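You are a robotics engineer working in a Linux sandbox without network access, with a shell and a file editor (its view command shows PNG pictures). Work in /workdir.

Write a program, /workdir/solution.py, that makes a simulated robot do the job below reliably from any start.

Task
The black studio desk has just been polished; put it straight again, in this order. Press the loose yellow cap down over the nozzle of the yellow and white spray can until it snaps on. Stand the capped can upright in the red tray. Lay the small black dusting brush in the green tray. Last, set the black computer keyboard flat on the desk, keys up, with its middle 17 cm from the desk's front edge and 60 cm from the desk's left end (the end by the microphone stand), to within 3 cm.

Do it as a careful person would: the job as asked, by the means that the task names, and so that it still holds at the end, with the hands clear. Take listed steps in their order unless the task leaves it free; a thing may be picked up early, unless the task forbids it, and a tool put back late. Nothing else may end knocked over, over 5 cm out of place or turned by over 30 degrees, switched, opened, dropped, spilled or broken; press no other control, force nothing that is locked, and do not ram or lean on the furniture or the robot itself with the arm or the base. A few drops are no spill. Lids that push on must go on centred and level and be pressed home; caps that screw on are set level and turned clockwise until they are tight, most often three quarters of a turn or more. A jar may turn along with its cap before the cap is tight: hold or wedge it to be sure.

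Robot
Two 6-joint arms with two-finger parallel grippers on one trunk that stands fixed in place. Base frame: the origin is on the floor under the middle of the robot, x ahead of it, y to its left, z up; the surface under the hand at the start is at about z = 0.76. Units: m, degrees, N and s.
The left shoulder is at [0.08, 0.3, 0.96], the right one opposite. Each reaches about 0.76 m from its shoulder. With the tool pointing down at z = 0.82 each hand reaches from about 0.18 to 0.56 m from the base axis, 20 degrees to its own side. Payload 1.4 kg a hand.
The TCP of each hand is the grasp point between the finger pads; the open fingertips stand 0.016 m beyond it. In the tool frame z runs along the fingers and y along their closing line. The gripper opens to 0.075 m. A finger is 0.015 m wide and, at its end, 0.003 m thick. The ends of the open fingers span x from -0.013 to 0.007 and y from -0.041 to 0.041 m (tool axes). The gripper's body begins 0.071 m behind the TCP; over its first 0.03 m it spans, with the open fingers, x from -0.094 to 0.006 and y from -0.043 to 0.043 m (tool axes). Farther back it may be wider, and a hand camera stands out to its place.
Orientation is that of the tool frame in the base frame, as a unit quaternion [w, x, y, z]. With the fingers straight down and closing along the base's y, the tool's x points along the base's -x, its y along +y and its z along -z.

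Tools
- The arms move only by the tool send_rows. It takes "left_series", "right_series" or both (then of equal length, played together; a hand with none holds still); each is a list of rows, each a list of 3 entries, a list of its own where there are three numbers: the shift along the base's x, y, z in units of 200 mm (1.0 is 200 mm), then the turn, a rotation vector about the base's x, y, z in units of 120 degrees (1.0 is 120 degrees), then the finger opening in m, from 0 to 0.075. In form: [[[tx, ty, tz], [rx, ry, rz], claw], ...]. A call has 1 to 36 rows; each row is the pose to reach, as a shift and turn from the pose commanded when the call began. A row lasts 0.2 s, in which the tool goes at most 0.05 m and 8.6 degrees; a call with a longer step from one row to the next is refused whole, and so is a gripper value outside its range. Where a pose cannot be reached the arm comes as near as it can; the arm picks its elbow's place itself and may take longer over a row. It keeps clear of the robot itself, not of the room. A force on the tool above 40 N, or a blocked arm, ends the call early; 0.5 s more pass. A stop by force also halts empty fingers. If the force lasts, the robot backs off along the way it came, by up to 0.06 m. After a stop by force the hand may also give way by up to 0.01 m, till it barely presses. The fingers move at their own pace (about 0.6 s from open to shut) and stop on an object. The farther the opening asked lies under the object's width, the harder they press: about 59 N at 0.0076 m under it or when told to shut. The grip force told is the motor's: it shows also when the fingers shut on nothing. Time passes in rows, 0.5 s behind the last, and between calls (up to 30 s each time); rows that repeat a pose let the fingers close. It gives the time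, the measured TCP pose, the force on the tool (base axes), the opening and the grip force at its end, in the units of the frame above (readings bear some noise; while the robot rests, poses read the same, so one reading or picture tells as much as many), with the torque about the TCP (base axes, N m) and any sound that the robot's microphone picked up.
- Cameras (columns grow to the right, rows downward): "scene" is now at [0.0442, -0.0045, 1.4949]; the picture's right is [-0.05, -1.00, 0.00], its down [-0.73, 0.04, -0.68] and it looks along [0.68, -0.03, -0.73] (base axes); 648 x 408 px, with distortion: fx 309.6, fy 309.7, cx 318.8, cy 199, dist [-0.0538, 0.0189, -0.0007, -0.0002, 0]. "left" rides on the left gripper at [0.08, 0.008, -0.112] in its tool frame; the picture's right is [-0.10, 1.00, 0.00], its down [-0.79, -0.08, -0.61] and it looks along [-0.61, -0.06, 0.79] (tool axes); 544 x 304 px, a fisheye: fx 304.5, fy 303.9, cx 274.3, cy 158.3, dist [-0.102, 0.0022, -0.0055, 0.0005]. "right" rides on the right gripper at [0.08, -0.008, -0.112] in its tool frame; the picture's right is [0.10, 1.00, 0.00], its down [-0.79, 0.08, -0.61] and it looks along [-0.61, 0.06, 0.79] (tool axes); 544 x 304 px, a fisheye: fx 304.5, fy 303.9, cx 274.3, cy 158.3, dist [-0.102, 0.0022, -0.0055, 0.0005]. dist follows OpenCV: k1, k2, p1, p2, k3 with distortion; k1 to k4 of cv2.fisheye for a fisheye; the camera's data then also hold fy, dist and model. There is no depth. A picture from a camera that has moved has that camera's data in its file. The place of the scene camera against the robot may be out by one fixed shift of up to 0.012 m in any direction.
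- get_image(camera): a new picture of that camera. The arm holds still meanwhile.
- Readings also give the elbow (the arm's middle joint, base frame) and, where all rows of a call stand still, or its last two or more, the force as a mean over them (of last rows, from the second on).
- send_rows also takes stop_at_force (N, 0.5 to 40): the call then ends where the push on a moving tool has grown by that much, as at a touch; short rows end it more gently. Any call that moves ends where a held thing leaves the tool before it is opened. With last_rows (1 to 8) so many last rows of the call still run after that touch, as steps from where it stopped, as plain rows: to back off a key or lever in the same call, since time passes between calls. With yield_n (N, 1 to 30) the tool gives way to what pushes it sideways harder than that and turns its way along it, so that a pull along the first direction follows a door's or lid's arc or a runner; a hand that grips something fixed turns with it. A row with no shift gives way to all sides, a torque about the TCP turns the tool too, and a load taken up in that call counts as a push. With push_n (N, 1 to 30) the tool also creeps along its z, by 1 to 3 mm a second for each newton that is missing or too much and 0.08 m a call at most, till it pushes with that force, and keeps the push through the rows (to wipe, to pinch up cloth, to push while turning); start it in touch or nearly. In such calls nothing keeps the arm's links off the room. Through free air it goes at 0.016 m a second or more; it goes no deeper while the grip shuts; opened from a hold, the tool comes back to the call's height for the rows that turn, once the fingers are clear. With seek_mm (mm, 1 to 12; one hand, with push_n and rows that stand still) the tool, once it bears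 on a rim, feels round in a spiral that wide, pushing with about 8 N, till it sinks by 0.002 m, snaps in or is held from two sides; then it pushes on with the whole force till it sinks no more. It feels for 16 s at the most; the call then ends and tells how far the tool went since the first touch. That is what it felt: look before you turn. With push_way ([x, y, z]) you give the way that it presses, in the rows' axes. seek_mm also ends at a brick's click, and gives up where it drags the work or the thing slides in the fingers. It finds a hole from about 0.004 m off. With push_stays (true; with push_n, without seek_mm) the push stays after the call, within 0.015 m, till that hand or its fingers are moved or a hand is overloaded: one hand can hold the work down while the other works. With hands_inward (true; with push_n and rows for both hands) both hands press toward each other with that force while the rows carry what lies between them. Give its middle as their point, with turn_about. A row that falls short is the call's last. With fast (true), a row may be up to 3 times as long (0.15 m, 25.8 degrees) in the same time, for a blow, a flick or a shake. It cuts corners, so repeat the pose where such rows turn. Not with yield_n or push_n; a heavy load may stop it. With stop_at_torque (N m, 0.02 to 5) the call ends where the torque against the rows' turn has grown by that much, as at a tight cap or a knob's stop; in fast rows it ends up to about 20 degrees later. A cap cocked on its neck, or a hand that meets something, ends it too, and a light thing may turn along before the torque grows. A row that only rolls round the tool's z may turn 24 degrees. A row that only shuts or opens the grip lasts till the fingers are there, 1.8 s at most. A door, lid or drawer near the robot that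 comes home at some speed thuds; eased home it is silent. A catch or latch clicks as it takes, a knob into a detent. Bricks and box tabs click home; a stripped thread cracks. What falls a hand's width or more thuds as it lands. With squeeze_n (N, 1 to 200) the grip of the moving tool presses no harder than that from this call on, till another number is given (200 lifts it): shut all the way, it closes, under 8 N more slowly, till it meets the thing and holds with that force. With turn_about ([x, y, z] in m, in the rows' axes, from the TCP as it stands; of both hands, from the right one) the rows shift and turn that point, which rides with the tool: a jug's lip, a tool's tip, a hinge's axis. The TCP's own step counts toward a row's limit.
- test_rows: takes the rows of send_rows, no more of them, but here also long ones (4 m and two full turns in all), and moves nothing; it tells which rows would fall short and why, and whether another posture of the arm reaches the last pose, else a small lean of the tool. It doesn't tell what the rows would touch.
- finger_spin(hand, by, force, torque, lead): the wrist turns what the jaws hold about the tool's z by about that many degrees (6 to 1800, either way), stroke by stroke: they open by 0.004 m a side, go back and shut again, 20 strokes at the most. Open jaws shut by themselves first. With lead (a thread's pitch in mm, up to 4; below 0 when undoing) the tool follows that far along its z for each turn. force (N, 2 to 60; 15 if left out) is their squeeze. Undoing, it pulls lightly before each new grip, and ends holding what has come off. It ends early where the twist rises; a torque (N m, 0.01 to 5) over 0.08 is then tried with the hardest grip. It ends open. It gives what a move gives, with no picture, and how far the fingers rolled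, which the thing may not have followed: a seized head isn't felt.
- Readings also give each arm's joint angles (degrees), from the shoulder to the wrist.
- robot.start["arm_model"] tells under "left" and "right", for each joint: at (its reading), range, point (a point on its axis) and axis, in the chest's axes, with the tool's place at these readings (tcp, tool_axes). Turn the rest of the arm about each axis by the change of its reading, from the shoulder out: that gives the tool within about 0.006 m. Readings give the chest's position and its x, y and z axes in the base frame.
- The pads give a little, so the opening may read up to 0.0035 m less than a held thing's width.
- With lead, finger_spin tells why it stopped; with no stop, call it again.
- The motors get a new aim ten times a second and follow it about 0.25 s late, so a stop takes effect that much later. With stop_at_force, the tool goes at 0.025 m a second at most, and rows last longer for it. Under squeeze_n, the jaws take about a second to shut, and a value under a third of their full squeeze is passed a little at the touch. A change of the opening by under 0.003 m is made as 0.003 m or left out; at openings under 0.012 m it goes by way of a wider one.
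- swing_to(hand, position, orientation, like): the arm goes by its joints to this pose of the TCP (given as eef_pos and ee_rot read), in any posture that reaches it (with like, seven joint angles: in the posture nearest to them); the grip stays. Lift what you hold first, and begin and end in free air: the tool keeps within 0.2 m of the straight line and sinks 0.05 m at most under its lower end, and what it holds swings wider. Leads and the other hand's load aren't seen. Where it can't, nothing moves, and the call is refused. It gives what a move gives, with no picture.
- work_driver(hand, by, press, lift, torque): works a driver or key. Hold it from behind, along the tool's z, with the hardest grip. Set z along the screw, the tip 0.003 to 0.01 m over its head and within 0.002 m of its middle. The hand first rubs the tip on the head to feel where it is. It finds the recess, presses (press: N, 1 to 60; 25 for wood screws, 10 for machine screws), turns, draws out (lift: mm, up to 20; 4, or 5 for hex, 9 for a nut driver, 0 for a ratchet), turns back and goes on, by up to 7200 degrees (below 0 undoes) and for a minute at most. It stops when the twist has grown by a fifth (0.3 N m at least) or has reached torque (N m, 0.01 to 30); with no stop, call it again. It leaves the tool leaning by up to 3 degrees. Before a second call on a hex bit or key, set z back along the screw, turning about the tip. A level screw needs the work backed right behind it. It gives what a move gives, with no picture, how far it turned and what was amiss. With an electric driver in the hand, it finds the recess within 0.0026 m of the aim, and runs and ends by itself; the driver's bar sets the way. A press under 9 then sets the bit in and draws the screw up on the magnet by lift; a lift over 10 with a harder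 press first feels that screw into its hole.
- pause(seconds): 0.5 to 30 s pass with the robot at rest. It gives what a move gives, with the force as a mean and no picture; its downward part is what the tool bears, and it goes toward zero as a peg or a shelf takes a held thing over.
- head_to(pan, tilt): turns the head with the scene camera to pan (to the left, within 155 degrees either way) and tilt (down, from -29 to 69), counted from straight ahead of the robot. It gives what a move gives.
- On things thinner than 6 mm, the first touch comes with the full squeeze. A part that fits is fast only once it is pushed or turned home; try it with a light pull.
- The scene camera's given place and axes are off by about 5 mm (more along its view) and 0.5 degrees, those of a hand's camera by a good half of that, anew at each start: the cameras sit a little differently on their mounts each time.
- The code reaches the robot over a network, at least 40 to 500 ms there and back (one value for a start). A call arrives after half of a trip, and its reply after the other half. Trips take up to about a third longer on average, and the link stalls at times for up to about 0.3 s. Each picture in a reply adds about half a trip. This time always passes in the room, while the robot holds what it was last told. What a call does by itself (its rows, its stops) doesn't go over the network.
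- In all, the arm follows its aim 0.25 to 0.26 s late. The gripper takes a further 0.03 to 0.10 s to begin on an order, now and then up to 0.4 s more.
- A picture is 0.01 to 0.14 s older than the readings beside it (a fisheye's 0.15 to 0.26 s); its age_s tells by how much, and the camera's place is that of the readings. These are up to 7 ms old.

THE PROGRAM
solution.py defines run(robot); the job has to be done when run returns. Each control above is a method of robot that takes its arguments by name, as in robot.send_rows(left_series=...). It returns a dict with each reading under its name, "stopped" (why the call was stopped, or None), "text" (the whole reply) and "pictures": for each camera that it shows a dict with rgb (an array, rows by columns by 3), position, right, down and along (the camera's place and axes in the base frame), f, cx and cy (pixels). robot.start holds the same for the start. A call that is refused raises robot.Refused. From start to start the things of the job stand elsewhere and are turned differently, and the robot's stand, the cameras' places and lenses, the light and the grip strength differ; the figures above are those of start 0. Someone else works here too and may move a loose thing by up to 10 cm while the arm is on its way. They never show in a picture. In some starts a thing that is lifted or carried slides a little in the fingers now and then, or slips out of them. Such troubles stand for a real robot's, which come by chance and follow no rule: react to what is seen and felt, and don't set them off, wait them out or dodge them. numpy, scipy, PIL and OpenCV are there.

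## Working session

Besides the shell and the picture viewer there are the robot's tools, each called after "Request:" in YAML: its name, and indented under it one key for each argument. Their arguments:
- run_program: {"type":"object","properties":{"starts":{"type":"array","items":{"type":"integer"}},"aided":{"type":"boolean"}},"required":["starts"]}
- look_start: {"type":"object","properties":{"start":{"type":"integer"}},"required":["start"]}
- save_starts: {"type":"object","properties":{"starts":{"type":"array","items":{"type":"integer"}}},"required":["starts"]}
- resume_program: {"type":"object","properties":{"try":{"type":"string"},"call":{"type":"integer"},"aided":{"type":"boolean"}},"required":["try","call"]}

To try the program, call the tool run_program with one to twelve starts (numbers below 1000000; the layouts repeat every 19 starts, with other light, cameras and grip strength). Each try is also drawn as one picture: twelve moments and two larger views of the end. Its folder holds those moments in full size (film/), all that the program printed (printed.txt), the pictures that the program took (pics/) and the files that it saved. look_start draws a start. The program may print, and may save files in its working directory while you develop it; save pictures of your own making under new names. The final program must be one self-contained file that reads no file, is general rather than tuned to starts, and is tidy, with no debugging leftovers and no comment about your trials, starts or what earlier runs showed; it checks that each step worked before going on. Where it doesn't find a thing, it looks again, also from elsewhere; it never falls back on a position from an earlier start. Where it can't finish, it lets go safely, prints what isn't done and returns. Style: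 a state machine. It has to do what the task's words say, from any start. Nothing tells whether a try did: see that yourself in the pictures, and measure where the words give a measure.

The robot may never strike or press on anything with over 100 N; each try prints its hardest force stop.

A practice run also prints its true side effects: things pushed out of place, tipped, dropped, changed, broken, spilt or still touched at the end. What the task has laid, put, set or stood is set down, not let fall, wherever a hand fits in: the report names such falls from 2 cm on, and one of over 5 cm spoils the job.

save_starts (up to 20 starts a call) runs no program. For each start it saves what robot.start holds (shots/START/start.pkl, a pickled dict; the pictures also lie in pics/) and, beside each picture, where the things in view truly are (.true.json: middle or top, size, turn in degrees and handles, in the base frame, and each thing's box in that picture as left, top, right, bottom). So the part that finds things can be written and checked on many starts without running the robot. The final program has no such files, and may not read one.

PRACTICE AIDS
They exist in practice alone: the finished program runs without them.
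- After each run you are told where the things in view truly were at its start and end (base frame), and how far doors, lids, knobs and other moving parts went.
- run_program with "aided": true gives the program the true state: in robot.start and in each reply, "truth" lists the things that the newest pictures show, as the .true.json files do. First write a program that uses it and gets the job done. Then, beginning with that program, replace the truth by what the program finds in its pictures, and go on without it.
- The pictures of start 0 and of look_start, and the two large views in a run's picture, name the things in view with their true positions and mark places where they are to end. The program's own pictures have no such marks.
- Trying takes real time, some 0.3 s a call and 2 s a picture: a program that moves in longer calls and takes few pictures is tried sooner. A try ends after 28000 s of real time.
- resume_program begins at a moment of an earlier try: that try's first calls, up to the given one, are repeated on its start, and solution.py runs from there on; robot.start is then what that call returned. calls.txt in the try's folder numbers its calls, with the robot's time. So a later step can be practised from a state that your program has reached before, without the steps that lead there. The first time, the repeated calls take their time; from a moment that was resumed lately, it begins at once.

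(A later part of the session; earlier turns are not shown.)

```bash
cd /workdir/dev && sed -n 1,430p p8_job.py
```

```text
# ---------------------------------------------------------------- the job

KEYBOARD_GOAL = np.array([0.17, -0.60, 0.0])  # in the desk's frame
KEYBOARD_WITHIN = (0.018, 0.025)  # at first, and when more pushes do not better it
TOWARD_TRAYS, TOWARD_CORNER = (-10, 55), (38, 52)  # the head's pan and tilt
SQUEEZE, PRESSING_SQUEEZE = 25, 45  # N
MOST_PRESS, MOST_PUSH = 38, 20  # N
MOST_STRAIN = 21  # degrees
PRESS_RADIUS = 0.45  # farther from its base than this, the arm gives way before it presses hard enough
DESK_PITCHES = (-35, 50)  # between which the hand keeps clear of the desk while it holds the cap there
BRUSH_GRIP, BRUSH_PLAY = 0.024, 0.02  # how high it is gripped, and how much wider than it the fingers open
TIP_HEIGHT = 0.005  # of the fingertips above the desk when they push
RUN_UP = 0.028  # from where they begin to the keyboard
MOST_ASKEW = 0.2  # radians by which pushes may turn it
CAN_WEIGHT = 2.0  # N, roughly
SHAPES = {"can": Can(), "capped can": CappedCan(), "cap": Cap(), "fallen cap": FallenCap(),
          "brush": UprightBrush(), "tufts": Tufts(), "keyboard": Keyboard(),
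          "red tray": Tray(0.092, 0.072, "red"), "green tray": Tray(0.112, 0.072, "green"), "desk": Desk()}
TRAYS = ("red tray", "green tray")

Stroke = collections.namedtuple("Stroke", "start way length slope")


def pushing_postures(way):
    """Poses of the shut hand, with its fingertips at the origin, in which they alone would meet a
    low thing that lies along `way`. Each comes with its cost and with how steeply to bear down."""
    points, postures = hand_skin(0.0), []
    for facing, back, lean in itertools.product(range(0, 360, 30), (25, 15, 6, -4, -14), range(-40, 41, 10)):
        tilt = turn(np.radians(lean) * way) @ turn(-np.radians(back) * np.cross(UP, way))
        axes = tilt @ tool_axes(heading(way) + facing)
        ahead, height = points @ axes.T @ way, points @ axes[2]
        tip = height.min()
        height = height - tip
        front = ahead[height < 0.004].max()
        overhang = np.degrees(np.arctan2(ahead - front, height)[(height > 0.004) & (height < 0.04)].max())
        if overhang < 22 and height[points[:, 2] < -0.06].min() > 0.035:
            cost = max(overhang + 5, 0) + 0.1 * abs(lean) + 0.1 * abs(back)
            postures.append((cost, Pose(-front * way - tip * UP, axes), 0.12 if overhang > 3 else 0.08))
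    return sorted(postures, key=lambda posture: posture[0])


class Hold:
    """What the right hand holds: its pose in the tool's frame, its width, and where it stood before."""

    def __init__(self, name, pose, width, taken_from):
        self.name, self.pose, self.width, self.taken_from = name, pose, width, taken_from
        self.setbacks = 0

    def count_as_level_at(self, pitch):
        """For a fallen cap, gripped at its middle: it is to be set down with the hand at this pitch."""
        self.pose = Pose(FallenCap.height / 2 * UP, tool_axes(0, pitch)).inv()


class Job:
    """A state machine: each state is a method that does one step, checks it and names the next.
    A step that fails leads by way of `back_off` to `survey`, which sees what is left to do."""

    def __init__(self, robot):
        self.link = Link(robot)
        self.right, self.left = Arm(self.link, "right"), Arm(self.link, "left")
        self.head = Head(self.link, (self.right, self.left))
        self.room = Room()
        self.hold, self.cap_has_fallen = None, False
        self.chosen, self.failed = [], []
        self.press_radius, self.tip_trim, self.keyboard_is_heavy = PRESS_RADIUS, 0.0, False
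        self.visits = collections.Counter()
        self.undone = ["cap not pressed on", "can not in the red tray", "brush not in the green tray",
                       "keyboard not in its place"]

    def run(self):
        state = "clear_view"
        while state != "end":
            self.visits[state] += 1
            if self.visits[state] > {"survey": 40, "back_off": 20, "shift_keyboard": 12}.get(state, 8):
                state = "give_up"
            self.chosen = []
            try:
                state = getattr(self, state)()
            except Trouble as trouble:
                print(f"{state}: {trouble}")
                self.failed += self.chosen
                state = "end" if state == "give_up" else "back_off"
        print("Not done: " + "; ".join(self.undone) if self.undone else "The desk is put straight.")

    # ------------------------------------------------------------ looking

    @property
    def held(self):
        return self.hold.name if self.hold else None

    @property
    def holds_fallen_cap(self):
        return self.held == "cap" and self.cap_has_fallen

    def look(self):
        """Updates the room, the right hand's error and the pose of what it holds from new pictures."""
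        arm, room = self.right, self.room
        scene, hand = views = self.head.view(TOWARD_TRAYS), arm.view()
        if self.hold:
            room[self.held].pose = hand.pose @ self.hold.pose
            if self.held == "cap" and not self.cap_has_fallen:
                room["cap"].shape = Cap(Cap.propped if self.cap_is_propped() else Cap.pinched)
            if not self.cap_is_propped():
                room.follow_slide(self.held, hand)
        if not arm.usual_error:
            room.line_up(hand)
        room.refine(views, room.small, self.held, loose=0.0015 if arm.usual_error else 0.02)
        if arm.usual_error or sum(room[name].in_sight(hand) * room[name].support(hand) for name in room.small) > 0.4:
            arm.learn(hand)
            self.head.learn(scene)
        if self.hold and room.shows(self.held, views):
            self.hold.pose = hand.pose.inv() @ room[self.held].pose
        elif self.hold:
            room[self.held].pose = hand.pose @ self.hold.pose
        return views

    def cap_is_propped(self):
        """Whether the held cap is over the can's collar, where the fingers no longer flatten it."""
        taken_from_can = self.hold.taken_from.p[2] > DESK_Z + 0.1
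        return self.held == "cap" and self.right.width - self.hold.width > (-0.002 if taken_from_can else 0.002)

    def see(self, *names):
        """Makes sure that these things, and what is held, are in place, and that no other has gone."""
        if self.hold and not self.holds():
            raise Trouble(f"the {self.held} has slipped out")
        views = self.look()
        if self.hold and self.room[self.held].shape.is_round:
            names += (self.held,)
        for name in self.room.small:
            if self.room.lacks(name, views) or (name in names and not self.room.shows(name, views)):
                raise Trouble(f"the {name} is not where it should be")

    def find_desk(self):
        """Finds the desk's corner and the keyboard, and measures them in one picture. The desk
        is sought again once the keyboard is known, which may jut out and pass for its edge."""
        room, corner = self.room, (on_desk(0.32, 0.85), (0.17, 0.22), 4.0)
        for direction in (TOWARD_CORNER, (48, 48), (28, 55)):
            views = [self.head.view(direction)]
            if (room.find("desk", SHAPES["desk"], views, *corner)
                    and room.find("keyboard", SHAPES["keyboard"], views, room["desk"].pose @ Pose([0.17, -0.55, 0]),
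                                  (0.18, 0.3), 50.0)
                    and room.find("desk", SHAPES["desk"], views, *corner)):
                room.refine(views, ["desk", "keyboard"], loose=0.02)
                return

    def tie_corner_view(self):
        """Fits the view of the desk's corner to the small things, whose places the hand has seen."""
        view = self.head.view(TOWARD_CORNER)
        self.room.line_up(view)
        self.room.refine([view], self.room.small, loose=0.0005)
        self.head.learn(view)

    def find_things(self, views):
        """Searches for the small things that are not yet known; returns whether all are."""
        room = self.room
        area = room["desk"].pose @ Pose([0.18, -1.03, 0]), (0.165, 0.32)
        if "can" not in room:
            room.find("can", SHAPES["capped can"], views, *area)
            if "can" not in room or self.cap_likeness(views) < 0.8:
                room.find("can", SHAPES["can"], views, *area)
        if "cap" not in room and not self.cap_is_on():
            if room.find("cap", SHAPES["cap"], views, *area) and self.cap_has_fallen:
                room["cap"].shape = SHAPES["fallen cap"]
        for name in TRAYS:
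            if name not in room:
                room.find_tray(name, SHAPES[name], views, *area)
        if not self.brush_is_plain():
            self.find_brush(views)
        if self.held != "can" and self.spare_in("red tray", "can") > -0.008:
            room["can"].pose.p[2] = DESK_Z + Tray.floor
        return (all(name in room for name in ("can", *TRAYS)) and ("cap" in room or self.cap_is_on())
                and self.brush_is_plain())

    def find_brush(self, views):
        """Searches the green tray, and then the desk, where the best match of all looks counts."""
        room = self.room
        matches = [room["brush"]] if "brush" in room else []
        tray = room["green tray"].pose.shifted(Tray.floor * UP) if "green tray" in room else None
        if tray and room.find("brush", SHAPES["brush"], views, tray, 0.024, 32.0):
            room["brush"].merit = 1.0
            return
        area = room["desk"].pose @ Pose([0.145, -1.03, 0]), (0.14, 0.32)
        matches += [room.match("brush", SHAPES[kind], views, *area) for kind in ("brush", "tufts")]
        room.keep("brush", *matches)

    def brush_is_plain(self):
        """Whether its match is better than shadows and streaks on the desk can give."""
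        return "brush" in self.room and self.room["brush"].merit > 0.87

    def cap_likeness(self, views):
        top = self.room["can"].pose.p + Can.seat * UP
        return max(search(view, SHAPES["cap"], view.free, top, 0.009, []).merit for view in views)

    def cap_is_on(self):
        return "can" in self.room and isinstance(self.room["can"].shape, CappedCan)

    def spare_in(self, tray, name):
        """How far a thing keeps inside a tray's walls; negative if it is not inside."""
        if tray not in self.room or name not in self.room:
            return -1.0
        tray, thing = self.room[tray], self.room[name]
        solid = thing.shape.solid
        return tray.shape.spare(tray.pose.local(thing.pose.apply(solid[solid[:, 2] < 0.01])))

    def keyboard_off(self):
        """The way from the keyboard's middle to its place."""
        return (self.room["desk"].pose.apply(KEYBOARD_GOAL) - self.room["keyboard"].pose.p) * [1, 1, 0]

    # ------------------------------------------------------------ planning and moving

    def clearance(self, arm, pose, ignore=(), opening=None, over_desk=True):
        """How far the hand, and what it holds, keep from other things at this pose."""
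        points = hand_skin(max(arm.claw, round(arm.width, 2)) if opening is None else opening)
        if self.hold and arm is self.right:
            points = np.vstack([points, self.hold.pose.apply(self.room[self.held].shape.skin)])
            ignore = (self.held, *ignore)
        points = np.vstack([pose.apply(points), arm.wrist(pose).apply(WRIST_SKIN)])
        return min(self.room.clearance(points, ignore), points[:, 2].min() - DESK_Z + 0.01 if over_desk else 1.0)

    def has_room(self, arm, poses, slack, margin, working_on, opening=None):
        """Whether the hand reaches the poses with this slack, and keeps this margin from other things."""
        return all(arm.slack(pose) > slack for pose in poses) and all(
            self.clearance(arm, pose, (working_on,), opening) > margin for pose in poses)

    def route(self, arm, goal, high=False):
        """A way from the hand's aim to the goal that keeps clear of everything, or None. The ways
        tried are the direct one, then ever higher ones, some drawn toward the base, and last
        those on which the wrist eases as it rises."""
        start, level_only = arm.aim, self.held and arm is self.right and not self.holds_fallen_cap
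        ends = [(pose.p, self.clearance(arm, pose)) for pose in (start, goal)]

        def is_clear(pose):
            margin = min(0.02, *(there + 0.2 * np.linalg.norm(pose.p - end) for end, there in ends))
            return self.clearance(arm, pose) > margin - 0.002 and arm.slack(pose) > 0

        low = itertools.product(max(start.p[2], goal.p[2]) + np.array([0, 0.03, 0.07]), (0, 0.09), [0])
        ways = [] if high else [(None, 0, 0), *low]
        ways += [(1.01, 0, 0), (1.03, 0.1, 0), (1.05, 0.3, 0), (0.97, 0, 0), (0.93, 0, 0), (0.89, 0, 0)]
        ways += [] if level_only else itertools.product((1.01, 0.93), [0], (0.3, 0.6, 1.0))
        for z, drawn_in, ease in ways:
            a, b = (arm.raised(arm.eased(pose, ease), z, drawn_in) if z else pose for pose in (start, goal))
            path = line(a, b, 0.03) if level_only else arm.sweep(a, b)
            if path and z:
                path = line(start, a, 0.03) + path + line(b, goal, 0.03)
            if path and all(map(is_clear, path)):
                return path
        return None

    def go_to_best(self, arm, options, what, high=False):
        """Options are (cost, poses). Travels to the first pose of the cheapest one that can be
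        reached and followed, and returns that option. What has gone wrong before comes last."""
        def rank(option):
            return sum(np.linalg.norm(option[1][0].minus(pose) * [1, 1, 1, 0.1, 0.1, 0.1]) < 0.015
                       for pose in self.failed), option[0]

        for option in sorted(options, key=rank)[:20]:
            path = self.route(arm, option[1][0], high)
            if path and arm.can_follow(path + option[1][1:]):
                self.chosen = [option[1][0]]
                arm.follow(path)
                return option
        raise Trouble(f"no clear way to {what}")

    def step_clear(self, arm):
        """A short step to where the hand has most room, and its joints most slack."""
        least, options = min(self.clearance(arm, arm.aim), 0.01) - 0.003, []
        for way, rise in itertools.product(range(0, 360, 45), (0.2, 1.0)):
            path = line(arm.aim, arm.aim.shifted(0.04 * unit(level(way) + rise * UP)), 0.012)
            room, slack = np.array([min(self.clearance(arm, pose), 0.06) for pose in path]), arm.slack(path[-1])
            if room.min() > least and slack > 0:
                options.append((-(room / np.arange(1, len(path) + 1)).sum() - 0.002 * min(slack, 20), path))
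        for _, path in sorted(options, key=lambda option: option[0]):
            if arm.can_follow(path):
                arm.follow(path)
                return

    def park(self, arm):
        """Takes a hand over everything to its own side, out of the scene camera's way."""
        if arm is self.left:
            goals = [arm.polar(90, 0.26, 1.0)]
        elif self.hold:
            z = DESK_Z + 0.27 - self.room[self.held].shape.height
            goals = [self.carrying(arm.polar(bearing, radius, z).p, bearing)
                     for radius in (0.3, 0.36, 0.42) for bearing in (-30, -45, -60)]
        else:
            goals = [arm.polar(-30, 0.3, 1.0)]
        for _ in range(4):
            if min(np.linalg.norm(goal.p - arm.pose.p) for goal in goals) < 0.03:
                return
            try:
                self.go_to_best(arm, [(0, [goal]) for goal in goals if arm.slack(goal) > 2], "the side", high=True)
            except Trouble:
                self.step_clear(arm)
        raise Trouble("no clear way to the side")

    def carrying(self, p, yaw):
        """The tool's pose that puts the held thing, level, at this place."""
        return Pose(p, about_z(yaw)) @ self.hold.pose.inv()

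    def close_on(self, name, width):
        """Shuts the right hand on a thing, which then lies midway between the fingers."""
        arm = self.right
        arm.grip(0.0, 7, squeeze_n=SQUEEZE)
        if abs(arm.width - width) > 0.007:
            raise Trouble(f"the fingers did not shut on the {name}")
        thing, tool = self.room[name], arm.pose
        place = Pose(thing.pose.p, about_z(heading(np.cross(tool.R[:, 1], UP))))
        self.hold = Hold(name, tool.inv() @ place, arm.width, place)
        self.hold.pose.p[1] -= self.hold.pose.apply((thing.shape.height - 0.015) * UP)[1]

    def holds(self):
        return self.hold is not None and abs(self.right.width - self.hold.width) < 0.008

    def set_down(self, place):
        """Lowers the held thing till something bears it; returns how far above the place it stays."""
        arm, goal = self.right, self.carrying(place.p, place.yaw)
        drift = arm.drift
        for pose in line(arm.aim, goal.shifted(0.002 * UP), 0.005):
            arm.move(pose, free=pose.p[2] > goal.p[2] + 0.011 and arm.missed[2] > -0.003)
            if arm.missed[2] < -0.008:
                arm.aim, arm.drift = arm.pose, drift
                break
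        else:
            arm.move(goal.shifted(-0.002 * UP), 0.004, force=-3 * UP, free=False)
        return arm.pose.p[2] - goal.p[2]

    def release(self, opening=OPEN):
        """Opens the right hand and draws it off along its fingers."""
        arm = self.right
        if self.hold:
            rest = arm.pose @ self.hold.pose
            self.room[self.held].pose, self.hold = Pose(rest.p, about_z(rest.yaw)), None
        arm.move(arm.pose, force=(0, 0, 0), free=False)
        arm.grip(opening, 4)
        ways = [arm.aim @ Pose([0, 0, -back]) for back in (0.06, 0.05, 0.04, 0.03)]
        away = next((pose for pose in ways if arm.slack(pose) > 0), arm.raised(arm.aim, arm.aim.p[2] + 0.05))
        arm.move(away, 0.015)

    # ------------------------------------------------------------ states

    def clear_view(self):
        for arm in (self.right, self.left):
            arm.move(arm.polar(0, 0.3, 0.96))
        return "survey"

    def survey(self):
        """With the arms aside, finds everything afresh and picks the first step that is left."""
        room, arm = self.room, self.right
        self.park(self.right)
        self.park(self.left)
        room.forget()
        if self.hold:
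            room.things[self.held] = Thing(room.earlier[self.held].shape, arm.pose @ self.hold.pose)
        self.find_desk()
        view = self.head.view(TOWARD_TRAYS)
        complete = self.find_things([view])
        room.refine([view], [name for name in room.small if name != self.held], loose=0.02)
        if self.held == "can":
            return "stand_can" if self.cap_is_on() else "put_down"
        if self.held == "cap":
            return "put_down" if self.cap_has_fallen else "bring_cap"
        if self.hold:
            return "lay_brush"
        if arm.usual_error and TOWARD_CORNER not in self.head.errors:
            self.tie_corner_view()
            self.find_desk()
        for bearing in (28, 5, 48):
            if complete and arm.usual_error:
                break
            arm.grip(OPEN, 1)
            self.go_to_best(arm, [(0, [arm.polar(bearing, 0.28, 1.02, 12)])], "a look at the desk")
            complete = self.find_things(self.look())
        self.link.heard_snap = self.link.heard_snap and (self.cap_is_on() or "can" not in room)
        within = KEYBOARD_WITHIN[self.visits["shift_keyboard"] > 4]
        steps = [("take_cap", "cap not pressed on", self.link.heard_snap),
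                 ("take_can", "can not in the red tray", self.spare_in("red tray", "can") > -0.008),
                 ("take_brush", "brush not in the green tray", self.spare_in("green tray", "brush") > -0.004),
                 ("shift_keyboard", "keyboard not in its place",
                  "keyboard" in room and np.linalg.norm(self.keyboard_off()) < within)]
        self.undone = [text for _, text, done in steps if not done]
        return next((state for state, _, done in steps if not done), "finish")

    def grasp_at(self, name, point, yaw, pitch):
        """A list with the way to take a thing at this point from this direction; empty if there is none."""
        arm, grasp = self.right, Pose(point, tool_axes(yaw, pitch))
        poses = [grasp @ Pose([0, 0, -back]) for back in (0.065, 0.03, 0.0)] + [grasp.shifted(0.045 * UP)]
        room = min(self.clearance(arm, pose, (name,), OPEN) for pose in poses)
        if room > 0.004 and min(arm.slack(pose) for pose in poses[::2]) > 4:
            return [(0.15 * abs(wrap(yaw - arm.bearing(point))) + 1500 * max(0.025 - room, 0), poses)]
        return []

    def round_grasps(self, name, height, pitches, later=()):
        """Ways to take a round thing at this height, at pitches that also reach the later places."""
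        arm, point, options = self.right, self.room[name].pose.p + height * UP, []
        for pitch in pitches:
            slack = min([arm.slack(Pose(p + 0.02 * level(arm.bearing(p)), tool_axes(arm.bearing(p), pitch)))
                         for p in later], default=20)
            for off in range(-70, 71, 10) if slack > 4 else ():
                options += [(cost + pitch + 2 * max(8 - slack, 0), poses)
                            for cost, poses in self.grasp_at(name, point, arm.bearing(point) + off, pitch)]
        return options

    def grasps_by_cap(self, name):
        later = [self.room["red tray"].pose.p + 0.245 * UP, self.room["can"].pose.p + 0.245 * UP]
        return self.round_grasps(name, self.room[name].shape.height - 0.022, range(20, 51, 5), later)

    def approach(self, name, poses):
        """From the first of the poses, brings the open hand to the third, following the thing as
        the hand's camera shows it. Returns False if it is not about where it was planned for."""
        arm, planned = self.right, self.room[name].pose
        for pose in poses[1:3]:
            self.see(name)
            now = self.room[name].pose
            turned = 0.0 if self.room[name].shape.is_round else wrap(now.yaw - planned.yaw, 180)
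            if np.linalg.norm(now.p - planned.p) > 0.015 or abs(turned) > 10:
                return False
            goal = Pose(now.p, about_z(turned)) @ pose.shifted(-planned.p)
            aside = goal @ Pose([0, 0, goal.local(arm.aim.p)[2]])
            if np.linalg.norm(aside.p - arm.pose.p) > 0.004:
                arm.move(aside)
            arm.settle(goal, 0.0025, 0.012)
        self.see(name)
        return np.linalg.norm(self.room[name].pose.p - now.p) < 0.006

    def take(self, name, grasps, opening, width):
        """Grips a thing by the best of the grasps. Returns False if it has been moved meanwhile."""
        arm = self.right
        arm.grip(opening, 2)
```

```bash
cd /workdir/dev && sed -n 431,860p p8_job.py
```

```text
        _, poses = self.go_to_best(arm, grasps, f"the {name}")
        try:
            arrived = self.approach(name, poses)
        except Trouble:
            arm.move(poses[0])
            raise
        if not arrived:
            arm.move(poses[0])
            return False
        self.close_on(name, width)
        return True

    def lift(self, height):
        self.right.move(self.right.aim.shifted(height * UP), 0.012)
        self.see()

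    def hindrance(self, can, cap, margin=0.0):
        """With can and cap on these spots, by how far the can is too far out for pressing, or in the way."""
        arm = self.right
        aside = off_segment(can, cap, cap - 0.2 * level(arm.bearing(cap)))
        radius = np.hypot(*(can - arm.base)[:2])
        return max(radius + margin - self.press_radius, 0) + max(0.11 + margin / 2 - aside, 0)

    def fetch_can(self):
        """Takes the bare can by its body, to stand it where the cap can be pressed on."""
        if not self.take("can", self.round_grasps("can", 0.142, (40, 45, 50, 55, 60)), OPEN, 2 * Can.radius):
            return "survey"
        self.lift(0.025)
        return "put_down"

    def take_cap(self):
        room, on_can = self.room, self.cap_is_on()
        if on_can:
            place = room["can"].pose
            room.things.update(can=Thing(SHAPES["can"], place), cap=Thing(SHAPES["cap"], place.shifted(Can.seat * UP)))
        elif self.hindrance(room["can"].pose.p, room["cap"].pose.p) > 0 and self.visits["fetch_can"] < 4:
            return "fetch_can"
        elif self.cap_has_fallen:
            return "inspect_cap"
        if not self.take("cap", self.grasps_by_cap("cap"), OPEN, Cap.pinched):
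            return "survey"
        if on_can:
            return "seat_cap"
        self.lift(0.04)
        return "bring_cap"

    def inspect_cap(self):
        """Looks at a fallen cap from near by, and again till one of its ends faces the camera."""
        arm, room = self.right, self.room
        arm.grip(OPEN, 1)
        for _ in range(3):
            cap = room["cap"]
            lying, options = cap.shape is CAP_ON_SIDE, []
            for off, pitch in itertools.product(range(-100, 101, 10), (10, 20, 30)):
                yaw = arm.bearing(cap.pose.p) + off
                pose = Pose(cap.pose.p + 0.03 * UP, tool_axes(yaw, pitch)) @ Pose([0, 0, -0.08])
                if self.has_room(arm, [pose], 4, 0.015, None):
                    cost = abs(wrap(yaw - cap.pose.yaw, 180)) - pitch if lying else 0.3 * abs(off) + abs(pitch - 20)
                    options.append((cost, [pose]))
            self.go_to_best(arm, options, "a look at the cap")
            cap.shape = SHAPES["fallen cap"]
            view = self.look()[-1]
            room.tell_how_cap_lies(view)
            cap = room["cap"]
            end_on = cap.shape.is_round or abs(unit(cap.pose.local(view.lens.p))[0]) > 0.5
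            if end_on and cap.in_sight(view) > 0.6 and cap.support(view) > 0.8:
                self.cap_has_fallen = not isinstance(cap.shape, Cap)
                return "turn_cap" if self.cap_has_fallen else "take_cap"
        raise Trouble("it is not plain how the cap lies")

    def turn_cap(self):
        """Takes a toppled cap so that swinging the hand turns it as far toward upright as can be."""
        arm, cap, grasps = self.right, self.room["cap"], []
        middle, (back, ahead) = cap.pose.p + cap.shape.height / 2 * UP, DESK_PITCHES
        if cap.shape is CAP_ON_SIDE:
            ways = [(cap.pose.yaw + 180, back), (cap.pose.yaw, ahead)]
        else:
            ways = itertools.product(arm.bearing(middle) + np.arange(-80, 81, 20), DESK_PITCHES)
        for (yaw, last), swing in itertools.product(ways, range(0, ahead - back + 1, 5)):
            grasps += [(cost - 2 * swing, poses)
                       for cost, poses in self.grasp_at("cap", middle, yaw, last - np.sign(last) * swing)]
        if not self.take("cap", grasps, OPEN, Cap.pinched):
            return "survey"
        top, cap.shape = arm.pose.R.T @ cap.pose.R @ cap.shape.top, SHAPES["fallen cap"]
        self.hold.count_as_level_at(max(DESK_PITCHES, key=lambda pitch: tool_axes(0, pitch)[2] @ top))
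        arm.move(arm.aim.shifted(0.045 * UP), 0.012)
        return "put_down"

    def over_can(self, height, yaw):
        return self.carrying(self.room["can"].pose.p + height * UP, yaw)

    def bring_cap(self):
        """Brings the cap over the can and down over its nozzle."""
        arm, room, hover = self.right, self.room, Can.height + 0.014
        planned, options = room["can"].pose.p, []
        if np.hypot(*(planned - arm.base)[:2]) > self.press_radius + 0.03 and self.visits["fetch_can"] < 4:
            return "put_down"
        for off in range(-30, 31, 10):
            yaw = arm.bearing(planned) + off
            poses = [self.over_can(height, yaw) for height in (hover, Can.seat)]
            poses.insert(0, poses[0].shifted(-0.06 * level(yaw)))
            if self.has_room(arm, poses, 0, 0.008, "can"):
                options.append((abs(off), poses, yaw))
        *_, yaw = self.go_to_best(arm, options, "the can")
        self.see("can")
        arm.settle(self.over_can(hover, yaw), 0.003)
        self.see("can")
        arm.settle(self.over_can(Can.seat + 0.016, yaw), 0.002, 0.008)
        return "seat_cap"

    def seat_cap(self):
        """Sets the cap, centred and level, on the can's shoulder."""
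        arm, room = self.right, self.room
        yaw = (arm.pose @ self.hold.pose).yaw
        for _ in range(4):
            self.see("can")
            miss = room["cap"].pose.p - room["can"].pose.p - Can.seat * UP
            if self.link.heard_snap or (np.hypot(*miss[:2]) < 0.003 and miss[2] < 0.005 and room["cap"].pose.tilt < 4):
                return "press_cap"
            if np.hypot(*miss[:2]) > 0.012:
                raise Trouble("the can is not under the cap")
            if miss[2] < 0.01:
                arm.move(arm.pose.shifted(0.012 * UP), 0.006, force=(0, 0, 0))
                self.see("can")
            arm.settle(self.over_can(Can.seat + 0.01, yaw), 0.0012)
            arm.move(self.over_can(Can.seat, yaw), 0.005, force=-2 * UP, free=False)
        raise Trouble("the cap does not sit squarely on the can")

    def press_cap(self):
        """Presses straight down, harder step by step, till the cap is heard to snap."""
        arm, room = self.right, self.room
        arm.grip(0.0, 3, squeeze_n=PRESSING_SQUEEZE)
        rest, drift = Pose(arm.pose.p, arm.aim.R), arm.drift
        with contextlib.suppress(Trouble):
            for force in range(4, MOST_PRESS + 1, 2):
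                arm.move(rest, force=-force * UP, free=False)
                if self.link.heard_snap or np.hypot(*arm.missed[:2]) > 0.009 or arm.missed[2] > 0.014:
                    break
                arm.bear_on(-UP)
            pressed, leaning = arm.force, arm.drift - drift
            for share in (0.6, 0.3, 0.0):
                arm.drift = drift + share * leaning
                arm.move(rest.shifted(-0.002 * UP), force=share * pressed, free=False)
        arm.drift = drift
        if not self.link.heard_snap:
            self.press_radius = max(self.press_radius - 0.04, 0.37)
            arm.grip(0.0, 3, squeeze_n=SQUEEZE)
            arm.move(arm.pose.shifted(0.02 * UP), 0.006)
            self.see("can")
            arm.move(self.over_can(Can.height + 0.014, (arm.pose @ self.hold.pose).yaw), 0.01)
            return "bring_cap"
        self.see("can")
        place = Pose(room["can"].pose.p, about_z(room.things.pop("cap").pose.yaw))
        room.things["can"] = Thing(SHAPES["capped can"], place)
        self.hold = Hold("can", arm.pose.inv() @ place, arm.width, place)
        return "lift_can"

    def take_can(self):
        return "lift_can" if self.take("can", self.grasps_by_cap("can"), OPEN, 2 * Cap.radius) else "survey"

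    def lift_can(self):
        """Lifts the can by its cap, which proves the cap fast."""
        arm, place = self.right, self.hold.taken_from
        arm.settle(self.carrying(place.p + 0.014 * UP, place.yaw), 0.004, 0.004, force=CAN_WEIGHT * UP)
        self.see()
        if self.room["can"].pose.p[2] < DESK_Z + 0.005:
            self.link.heard_snap = False
            self.set_down(place.shifted(self.room["can"].pose.p - place.p))
            self.release()
            return "survey"
        arm.move(self.carrying(place.p + 0.045 * UP, place.yaw), 0.012)
        return "stand_can"

    def stand_can(self):
        bearing = self.right.bearing(self.room["red tray"].pose.p)
        return self.put_in("red tray", [bearing + off for off in (15, 25, 5, 35, -5, -15)], OPEN)

    def put_in(self, tray, yaws, opening):
        """Carries the held thing over a tray, centres it there by sight, and sets it down."""
        arm, room, name = self.right, self.room, self.held
        planned, options = room[tray].pose, []
        for cost, yaw in enumerate(yaws):
            poses = [self.carrying(planned.p + height * UP, yaw) for height in (0.045, Tray.floor)]
            if self.has_room(arm, poses, 0, 0.004, tray):
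                options.append((cost, poses, yaw - planned.yaw))
        *_, turned = self.go_to_best(arm, options, f"the {tray}")

        def place(height, along):
            yaw = planned.yaw + wrap(room[tray].pose.yaw - planned.yaw, 180) + turned
            return Pose(room[tray].pose.p + height * UP + along * level(yaw), about_z(yaw))

        for along in (0.0, -0.005, 0.005):
            for _ in range(4):
                self.see(tray)
                goal = place(Tray.height + 0.007, along)
                if np.linalg.norm((room[name].pose.p - goal.p) * [1, 1, 0.3]) < 0.0025 and room[name].pose.tilt < 3:
                    break
                arm.settle(self.carrying(goal.p, goal.yaw), 0.002)
            if self.set_down(place(Tray.floor, along)) < 0.005:
                self.release(opening)
                return "survey"
            arm.move(arm.pose.shifted(0.022 * UP), 0.008, force=(0, 0, 0))
        self.hold.setbacks += 2
        raise Trouble(f"the {name} does not go down into the {tray} as it is held")

    def brush_grasps(self, opening):
        """Ways to take the brush from either end, at pitches that also reach the green tray."""
        arm, brush, tray = self.right, self.room["brush"].pose, self.room["green tray"].pose
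        pitches = [pitch for pitch in (0, 10, 20, 30, 40)
                   if arm.slack(Pose(tray.p + 0.08 * UP, tool_axes(wrap(tray.yaw, 180), pitch))) >= 3]
        ends, rolls, options = (brush.yaw, brush.yaw + 180), (0, -12, 12, -20, 20), []
        for pitch, yaw, roll, along in itertools.product(pitches, ends, rolls, (0, -0.015, -0.03)):
            grasp = Pose(brush.p + BRUSH_GRIP * UP + along * level(yaw),
                         turn(np.radians(roll) * level(yaw)) @ tool_axes(yaw, pitch))
            poses = [grasp @ Pose([0.025, 0, -0.055]), grasp @ Pose([0, 0, -0.03]), grasp, grasp.shifted(0.05 * UP)]
            room = min(self.clearance(arm, pose, ("brush",), opening) for pose in poses)
            if room > 0.004 and min(arm.slack(pose) for pose in poses[::2]) > 4:
                options.append((0.4 * abs(pitch - 28) + abs(roll) - 400 * along + 1500 * max(0.022 - room, 0)
                                + 0.05 * abs(wrap(yaw - arm.bearing(brush.p))), poses))
        return options

    def take_brush(self):
        room = self.room
        if isinstance(room["brush"].shape, Tufts):
            self.right.grip(OPEN, 1)
            self.go_to_best(self.right, [(cost, poses[:1]) for cost, poses in self.brush_grasps(0.03)], "the brush")
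            room.tell_how_brush_lies(self.look()[-1])
        brush = room["brush"]
        opening = brush.shape.width + BRUSH_PLAY
        if not self.take("brush", self.brush_grasps(opening), opening, brush.shape.width):
            return "survey"
        if abs(wrap(self.hold.taken_from.yaw - brush.pose.yaw)) > 90:  # taken from its other end
            brush.shape = FALLEN_BRUSHES.get(-brush.shape.roll, brush.shape)
        self.lift(0.045)
        return "lay_brush"

    def lay_brush(self):
        return self.put_in("green tray", [wrap(self.room["green tray"].pose.yaw, 180)], self.hold.width + BRUSH_PLAY)

    def strokes(self, side, length):
        """Ways for the shut left fingertips to push the keyboard along `side` of its own frame.
        A push off its middle turns it, and is cut short before it would be too far askew."""
        arm, keyboard = self.left, self.room["keyboard"]
        way, across = keyboard.pose.R @ side, keyboard.pose.R @ np.cross(UP, side)
        half, breadth = abs(keyboard.shape.high @ side), abs(keyboard.shape.high @ np.cross(UP, side))
        askew = np.radians(wrap(keyboard.pose.yaw - self.room["desk"].pose.yaw, 180))
        shares = (0.65, 0.8) if self.keyboard_is_heavy and breadth > half else (0, 0.15, 0.35, 0.65)
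        postures, options = pushing_postures(way), []
        for offset in np.unique(np.outer((-breadth, breadth), shares)):
            rate, run, found = -offset / (0.04 + half ** 2 + offset ** 2), length, []
            if offset and abs(askew + rate * length) >= MOST_ASKEW:
                run = (np.sign(rate) * MOST_ASKEW - askew) / rate
            tips = keyboard.pose.p - (half + RUN_UP) * way + offset * across + TIP_HEIGHT * UP
            for cost, posture, slope in postures if run > 0.3 * length else ():
                start = posture.shifted(tips)
                poses = [start.shifted(0.06 * UP), start, start.shifted((RUN_UP + run + 0.02) * way)]
                if len(found) < 3 and self.has_room(arm, poses, 4, 0.008, "keyboard", 0.0):
                    cost += 2 * abs(np.degrees(askew + rate * run)) + 20 * (1 - run / length)
                    found.append((cost, poses, Stroke(start, way, run, slope)))
            options += found
        return options

    def next_strokes(self):
        """Strokes along the keyboard's length while that is needed and possible, else across it."""
        off = self.keyboard_off() @ self.room["keyboard"].pose.R
        for axis in (1, 0):
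            if abs(off[axis]) > 0.011:
                options = self.strokes(np.sign(off[axis]) * np.eye(3)[axis], abs(off[axis]))
                if options:
                    return options
        return []

    def reach_keyboard(self):
        """Brings the left fingertips over the start of a stroke; returns the stroke, or None if
        the keyboard is no longer where it was."""
        arm, room = self.left, self.room
        planned = room["keyboard"].pose
        *_, stroke = self.go_to_best(arm, self.next_strokes(), "the keyboard")
        arm.settle(stroke.start.shifted(0.045 * UP), 0.004)
        view = self.head.view(TOWARD_CORNER)
        there = search(view, SHAPES["keyboard"], view.free, planned.p, 0.008, [planned.yaw])
        if there.in_sight < 0.4 and there.likeness > 0.6:  # the arm hides it
            return stroke
        room.find("keyboard", SHAPES["keyboard"], [view], planned, 0.12, 40.0)
        room.refine([view], ["keyboard"], loose=0.02)
        moved = room["keyboard"].pose.apply(planned.local(stroke.start.p)) - stroke.start.p
        return stroke if np.linalg.norm(moved) < 0.01 else None

    def feel_desk(self, touching):
        """Lowers the left fingertips lightly onto the desk; returns how far above this pose they meet it."""
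        arm = self.left
        arm.settle(touching.shifted(0.012 * UP), 0.003, 0.012)
        for depth in (-0.003, 0.001, 0.005, 0.009):
            arm.move(touching.shifted(-depth * UP), 0.004, force=-3 * UP, free=False)
            if arm.read("ft_force")[2] > 10:
                break
        above, arm.aim = arm.pose.p[2] - touching.p[2], arm.pose
        arm.move(touching.shifted(0.012 * UP), force=(0, 0, 0))
        return above if abs(above) < 0.008 else 0.0

    def shift_keyboard(self):
        """One straight push, along the keyboard's length or across it. Where it begins in front
        of the desk, so that its height cannot be felt, the fingertips come in on a slant."""
        arm = self.left
        arm.grip(0.0, 3, squeeze_n=20)
        stroke = self.reach_keyboard()
        if stroke is None:
            return "survey"
        if self.room["desk"].pose.local(stroke.start.apply([0, 0, 0.016]))[0] > 0.012:
            above, slant = self.feel_desk(stroke.start.shifted(-TIP_HEIGHT * UP)), 0.0
        else:
            above, slant = self.tip_trim, 0.006
        start = stroke.start.shifted(above * UP)
        arm.settle(start.shifted(slant * UP), 0.0022, 0.012)
        self.push(stroke._replace(start=start), slant)
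        return "survey"

    def push(self, stroke, slant):
        arm, (start, way, length, slope) = self.left, stroke
        pushing, drift = unit(way - slope * UP), arm.drift
        force, touched, gone, gained = 0.0, None, 0.0, 0.0
        try:
            for _ in range(80):
                left = 1.0 if touched is None else length - (gone - touched)
                if left < 0.005:
                    return
                stride = 0.007 if touched is None else 0.01 if gained > 0.003 else 0.004
                ahead = gone + min(stride, 0.003 + 0.6 * left)
                lifted = slant * max(1 - ahead / RUN_UP, 0.0)
                arm.move(start.shifted(ahead * way + lifted * UP), 0.007, force=force * pushing, free=False)
                gained = (arm.pose.p - start.p) @ way - gone
                gone += gained
                self.check_push(force, touched is None and gone > RUN_UP + 0.023)
                force = max(force + 0.7 * arm.bear_on(pushing, sticks=True), force + 1.0 if gained < 0.001 else 0.0)
                if touched is None and force > 2.2:
                    touched = gone
        finally:
            arm.drift, arm.force, arm.aim = drift, np.zeros(3), start.shifted(gone * way)
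            arm.move(start.shifted(max(gone - 0.018, 0.0) * way + 0.004 * UP), 0.008)
            arm.move(arm.aim.shifted(0.05 * UP))

    def check_push(self, force, missed):
        """Ends a push that goes wrong, and sets the next one up otherwise."""
        arm = self.left
        if missed or arm.missed[2] < -0.007 or arm.read("ft_force")[2] > 18:
            self.tip_trim = max(self.tip_trim - 0.002, -0.002)
            raise Trouble("the fingertips ride over the keyboard's edge")
        if force > MOST_PUSH or arm.strain > MOST_STRAIN or arm.missed[2] > 0.006:
            self.tip_trim, self.keyboard_is_heavy = min(self.tip_trim + 0.002, 0.004), True
            raise Trouble("the keyboard does not give way")

    def back_off(self):
        """Brings the right hand clear of what it was at, with what it still holds."""
        arm = self.right
        if self.held == "cap" and self.link.heard_snap:
            self.release()
        if self.holds():
            self.hold.setbacks += 1
            if self.holds_fallen_cap:
                self.hold.count_as_level_at(20)
            with contextlib.suppress(Trouble):
                arm.move(arm.raised(arm.pose, min(arm.pose.p[2] + 0.04, 1.02)), 0.012, force=np.maximum(arm.force, 0))
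            return "survey" if self.hold.setbacks < 3 else "put_down" if self.hold.setbacks < 6 else "give_up"
        if self.hold or arm.claw < 0.04:
            self.cap_has_fallen |= not self.link.heard_snap
            self.room.things.pop(self.held, None)
            self.hold = None
            self.release()
        return "survey"

    def free_spots(self):
        """Places on the desk for the held thing, as options. A bare can goes where it is best capped."""
        arm, room, options = self.right, self.room, []
        here = (arm.pose @ self.hold.pose).p
        spots = room["desk"].pose.apply(lattice(np.arange(0.06, 0.25, 0.02), np.arange(-1.16, -0.76, 0.02), 0))
        for spot, off in itertools.product(spots, (85, -85, 0) if self.holds_fallen_cap else (0,)):
            place = Pose(spot, about_z(arm.bearing(spot) + off))
            poses = [self.carrying(spot + height * UP, place.yaw) for height in (0.035, 0.0)]
            clear = self.clearance(arm, poses[1], opening=OPEN, over_desk=False)
            if clear > 0.012 and min(arm.slack(poses[1] @ Pose([0, 0, -back])) for back in (0.05, 0.0)) > 0:
                cost = np.hypot(*(spot - here)[:2]) + 5 * max(0.035 - clear, 0)
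                if self.held == "can" and "cap" in room:
                    cost += 10 * self.hindrance(spot, room["cap"].pose.p, 0.03)
                    cost += 1.5 * max(0.34 - np.hypot(*(spot - arm.base)[:2]), 0)
                elif self.held == "cap" and "can" in room:
                    cost += 10 * self.hindrance(room["can"].pose.p, spot, 0.03) - 0.002 * abs(off)
                options.append((cost, poses, place))
        return options

    def put_down(self):
        """Sets the held thing down on a free spot of the desk, by feel if it may have slid unseen."""
        arm, by_feel = self.right, self.hold.setbacks >= 3 or self.holds_fallen_cap
        *_, place = self.go_to_best(arm, self.free_spots(), "a free spot")
        if not by_feel:
            self.see()
        arm.settle(self.carrying(place.p + 0.03 * UP, place.yaw), 0.004, 0.008)
        if self.set_down(place.shifted(-0.004 * by_feel * UP)) > (0.032 if by_feel else 0.008):
            raise Trouble(f"the {self.held} does not come down on the desk")
        self.release()
        return "survey"

    def finish(self):
        self.park(self.right)
        return "end"

    def give_up(self):
        """Lets go of what is held, on a free spot or else on the desk below, and clears the hands away."""
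        if self.holds():
            with contextlib.suppress(Trouble):
                self.put_down()
        if self.holds():
            below = self.right.pose @ self.hold.pose
            self.set_down(on_desk(max(below.p[0], self.hold.taken_from.p[0]), below.p[1], below.yaw))
            self.release()
        self.park(self.right)
        self.park(self.left)
        return "end"


def run(robot):
    Job(robot).run()
```

```bash
cd /workdir/dev && cat t102.py rp_lib.py t98.py x_dbg.py x_log.py build.sh sm.sh show.sh; ls ../runs | tail -40
```

```text
from rp_lib import *
R=Run('045_start16'); ims=[]
for i in (266,459,476):
    st=R.state(i); T=things_of(st); room=Room(); room.things=T; T.pop('brush')
    for v in R.views(st):
        tray=T['green tray'].pose.shifted(Tray.floor*UP)
        m=room.match('brush',SH['Brush'],[v],tray,0.024,32.0)
        area = T["desk"].pose @ Pose([0.145, -1.03, 0]), (0.14, 0.32)
        ms=[room.match('brush',SH[k],[v],*area) for k in ('Brush','Tufts')]
        print(i,v.name,[((x.pose.p[:2]*1000).round(),round(x.pose.yaw),round(x.merit,2)) for x in [m]+ms])
        c=tray.p; u=v.project(c); h=int(0.1*v.K[0,0]/np.linalg.norm(c-v.lens.p)); im=(255*(v.rgb/255)**.7).astype(np.uint8)
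        pad=cv2.copyMakeBorder(im,400,400,400,400,cv2.BORDER_CONSTANT); x0,y0=int(u[0])-h,int(u[1])-h
        cr=cv2.resize(pad[y0+400:y0+400+2*h,x0+400:x0+400+2*h],(260,260),interpolation=cv2.INTER_CUBIC)
        q=v.project(m.pose.apply(np.array([[-.049,-.013,.034],[.049,-.013,.034],[.049,.013,.034],[-.049,.013,.034]])))
        cv2.polylines(cr,[((q-[x0,y0]+.5)*130/h).astype(np.int32)],True,(255,0,0),1); ims.append(cr)
sheet(ims[0::2]+ims[1::2],3)
from lib import *
SH={'FallenCap':FallenCap(),'TurnedCapTrue':CAP_ON_HEAD,'TurnedCapFalse':CAP_ON_SIDE,'Can':Can(),'CappedCan':CappedCan(),'Cap':Cap(),'Brush':UprightBrush(),'UprightBrush':UprightBrush(),'Tufts':Tufts(),'Brush90':Brush(90),'Brush-90':Brush(-90),'Brush180':Brush(180),'Keyboard':Keyboard(),'Desk':Desk()}
def things_of(st):
    return {n:Thing(SH[k] if k!='Tray' else Tray(0.092,0.072,'red') if n[0]=='r' else Tray(0.112,0.072,'green'),Pose(p,R)) for n,(k,p,R) in st[3].items()}
class Run:
    def __init__(s,run):
        s.d=glob.glob(f'/workdir/runs/{run}*')[0]; s.L=pickle.load(open(s.d+'/log.pkl','rb')); s.S=pickle.load(open(s.d+'/state.pkl','rb'))
    def state(s,i): return [x for x in s.S if x[0]==i][0]
    def reading(s,i): return next(r for t,r in s.L[i::-1] if 'left_eef_pos' in r)
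    def view(s,i):
        (c,p),=s.L[i][1]['pictures'].items(); st=s.L[0][1]
        v=View(p,Pose() if c=='scene' else tool_of(st,c).inv()@lens_pose(st['pictures'][c])); v.name=c; v.reading=s.reading(i); return v
    def views(s,st):
        idx=[k for k in range(1,st[0]+1) if s.L[k][0]=='get_image'][-len(st[2]):]
        vs=[s.view(k) for k in idx]
        for v,(p,R) in zip(vs,st[2]): v.pose=Pose(p,R); mask_robot(v,s.L)
        return vs
def sheet(ims,cols,path='/workdir/pics/a.png'):
    h=max(i.shape[0] for i in ims); w=max(i.shape[1] for i in ims); n=len(ims)
    out=np.zeros((h*((n+cols-1)//cols),w*cols,3),np.uint8)
    for k,i in enumerate(ims): out[k//cols*h:k//cols*h+i.shape[0],k%cols*w:k%cols*w+i.shape[1]]=i
    cv2.imwrite(path,out[...,::-1])
from rp_lib import *
exec(open('p7_arm.py').read()); exec(open('p8_job.py').read())
class Rb: pass
def job_at(run,i):
    R=Run(run); r=Rb(); r.start=R.L[0][1]; j=Job(r); j.link.readings=R.reading(i)
    st=[s for s in R.S if s[0]<=i][-1]; j.room.things=things_of(st)
    j.right.aim=j.right.command=j.right.pose; j.right.can_follow=lambda p:True
    return j
if __name__=='__main__':
  for run,i in (('043_start22',74),('043_start31',76),('043_start0',77)):
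    j=job_at(run,i); arm=j.right; j.cap_has_fallen=True; j.room['cap'].shape=SHAPES['fallen cap']; arm.claw=0
    print(run,arm.base,{n:(t.pose.p[:2]*1000).round() for n,t in j.room.things.items()})
    for pitch in (-35,-25,-15):
        j.hold=Hold('cap',Pose(0.028*UP,tool_axes(0,pitch)).inv(),0.052,j.room['cap'].pose)
        cnt=collections.Counter(); 
        spots = j.room["desk"].pose.apply(lattice(np.arange(0.06, 0.25, 0.03), np.arange(-1.22, -0.8, 0.04), 0))
        for spot,off in itertools.product(spots,range(-90,91,30)):
            p=j.carrying(spot,arm.bearing(spot)+off)
            if min(arm.slack(p@Pose([0,0,-b])) for b in (0.05,0))>0:
                cnt[off,'r']+=1
                if j.clearance(arm,p,opening=OPEN,over_desk=False)>0.012: cnt[off,'c']+=1
        print(pitch,{o:(cnt[o,'r'],cnt[o,'c']) for o in range(-90,91,30)})
    j.hold=Hold('cap',Pose(0.028*UP,tool_axes(0,-35)).inv(),0.052,j.room['cap'].pose)
    o=sorted(j.free_spots(),key=lambda o:o[0]); print(len(o),[j.route(arm,x[1][0]) is not None for x in o[:20]],[round(arm.slack(x[1][0]),1) for x in o[:20]])
_look=Job.look
STATE=[]
def _dump(self,views,tag):
    STATE.append((len(LOG)-1,tag,[(v.pose.p,v.pose.R) for v in views],{n:(type(t.shape).__name__+(str(t.shape.roll) if type(t.shape) is Brush else str(t.shape.is_round) if type(t.shape) is TurnedCap else ''),t.pose.p,t.pose.R) for n,t in self.room.things.items()}))
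def _lk(self):
    views=_look(self); room=self.room; out=''
    for n in room.small:
        t=room[n]
        if max(t.in_sight(v) for v in views)<0.1 and n!=self.held: continue
        out+=f" {n[:3]}{'' if room.shows(n,views) else '!' if room.lacks(n,views) else '?'} {(t.pose.p*1000).round().astype(int)} {t.support(views[0]):.1f}/{t.support(views[1]):.1f}"+(f" tilt {t.pose.tilt:.1f}" if n==self.held else '')
    dbg('   L',len(LOG)-1,'err',pr(self.right.error.minus(Pose())),out,'inhand '+str((self.hold.pose.p*1000).round(1)) if self.held else '')
    _dump(self,views,'look'); return views
Job.look=_lk
def _wrap(name):
    f=getattr(Job,name)
    def g(self):
        dbg('==',name,len(LOG),'t',self.link.readings['time_s']); r=f(self)
        if name=='survey':
            dbg('   S',{n:(*(t.pose.p[:2]*1000).round().astype(int).tolist(),round(t.pose.yaw)) for n,t in self.room.things.items()},'off',self.keyboard_off()[:2] if 'keyboard' in self.room else None,'spare %.4f %.4f'%(self.spare_in('red tray','can'),self.spare_in('green tray','brush')))
        return r
    setattr(Job,name,g)
for _n in 'survey fetch_can take_cap inspect_cap turn_cap bring_cap seat_cap press_cap take_can lift_can stand_can take_brush lay_brush shift_keyboard back_off put_down finish give_up'.split(): _wrap(_n)
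def run(robot):
    try: Job(robot).run()
    except Exception:
        dbg(_tb.format_exc()); raise
    finally:
        save(); _pk.dump(STATE,open('state.pkl','wb'))


import pickle as _pk, builtins as _bi, traceback as _tb
np.set_printoptions(precision=4, suppress=True, linewidth=200)
_out=open('log.txt','w')
def dbg(*a): _bi.print(*a,file=_out,flush=True)
def print(*a): _bi.print(*a); dbg('!!',*a)
def pr(d): return np.r_[d[:3]*1000,np.degrees(d[3:])].round(1)
LOG=[]
_call=Link.call
def _logged(self,control,**kw):
    if not LOG: LOG.append(('start',self.robot.start))
    r=_call(self,control,**kw); LOG.append((control,r))
    if 'heard' in r['text'] or r.get('stopped'): dbg('   **',len(LOG)-1,r.get('stopped') or '',[l for l in r['text'].split('\n') if 'heard' in l])
    return r
Link.call=_logged
_follow=Arm.follow
MOVES=[]
def _f(self,poses,force=None,free=True):
    q0=self.joints
    try: return _follow(self,poses,force,free)
    finally:
        MOVES.append(dict(i=len(LOG)-1,side=self.side,free=free,n=len(poses),q0=q0,q=self.joints,lag=self.in_joints(self.command.minus(self.reading)),short=self.in_joints(self.missed),way=self.way,friction=self.friction,force=self.force,width=self.width))
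        r=LOG[-1][1]
        extra=[l for l in r['text'].split('\n') if not l.startswith(('left_','right_','chest','head','time_s','stop')) and 'joints allow' not in l and 'heard' not in l]
        dbg(' ',len(LOG)-1,self.side[0],(self.pose.p*1000).round().astype(int),'miss',pr(self.missed),*(['F',self.force.round(1)] if self.force.any() else []),*(['ft',self.read('ft_force'),'lag',pr(np.r_[np.linalg.norm(self.command.minus(self.reading)[:3]),0,0,np.linalg.norm(self.command.minus(self.reading)[3:])])[[0,3]]] if np.linalg.norm(self.force)>3.5 else []),'w%.1f'%(self.width*1000),*extra)
Arm.follow=_f
def save(): _pk.dump(LOG,open('log.pkl','wb')); _pk.dump(MOVES,open('moves.pkl','wb'))
#!/bin/bash
cd /workdir/dev; cat p1_geom.py p2_vision.py p3_shapes.py p4_find.py p5_body.py p6_room.py p7_arm.py "$@" > ../solution.py; python -m py_compile ../solution.py
#!/bin/bash
# sm.sh STARTS... : short summary
for s in "$@"; do d=$(ls -d /workdir/runs/*_start$s | tail -1); python - $d <<'P'
import sys,re
t=open(sys.argv[1]+'/log.txt').read().split('\n'); out=[]
for i,l in enumerate(t):
    if l.startswith('=='): out.append(l.split()[1].replace('survey','.').replace('shift_keyboard','kb'))
    elif l.startswith('!!'): out.append('<'+l[3:].split(': ',1)[-1]+'>')
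    elif '**' in l:
        m=re.search(r'F \[.*?(-[\d.]+) *\] ft \[.*, (.*?)\]',t[i+1]) if i+1<len(t) else None
        out.append('**'+re.sub(r'\s+',' ',l.replace('**','').strip())[:70]+(f' F{m.group(1)} ft{m.group(2)}' if m else ''))
print(sys.argv[1][14:],' '.join(out))
P
done
#!/bin/bash
# show.sh START [grep pattern] : newest run of that start
d=$(ls -d /workdir/runs/*_start$1 | tail -1); echo $d
sed 's/  */ /g; s/\[ /[/g; s/ \]/]/g; s/\. / /g; s/\.\]/]/g' $d/log.txt | grep -v '^\.\.\.\.' | grep -E "${2:-.}" | cut -c1-${3:-260}
036_start1
036_start10
036_start14
036_start3
037_start1
037_start14
037_start2
038_start1
038_start12
038_start14
039_start77
039_start78
039_start79
039_start80
039_start81
039_start82
039_start83
039_start84
039_start85
039_start86
039_start87
039_start88
040_start0
040_start9
041_start0
041_start5
041_start9
042_start0
042_start5
043_start0
043_start14
043_start22
043_start31
044_start0
044_start22
044_start31
045_start16
045_start22
045_start31
045_start8
```

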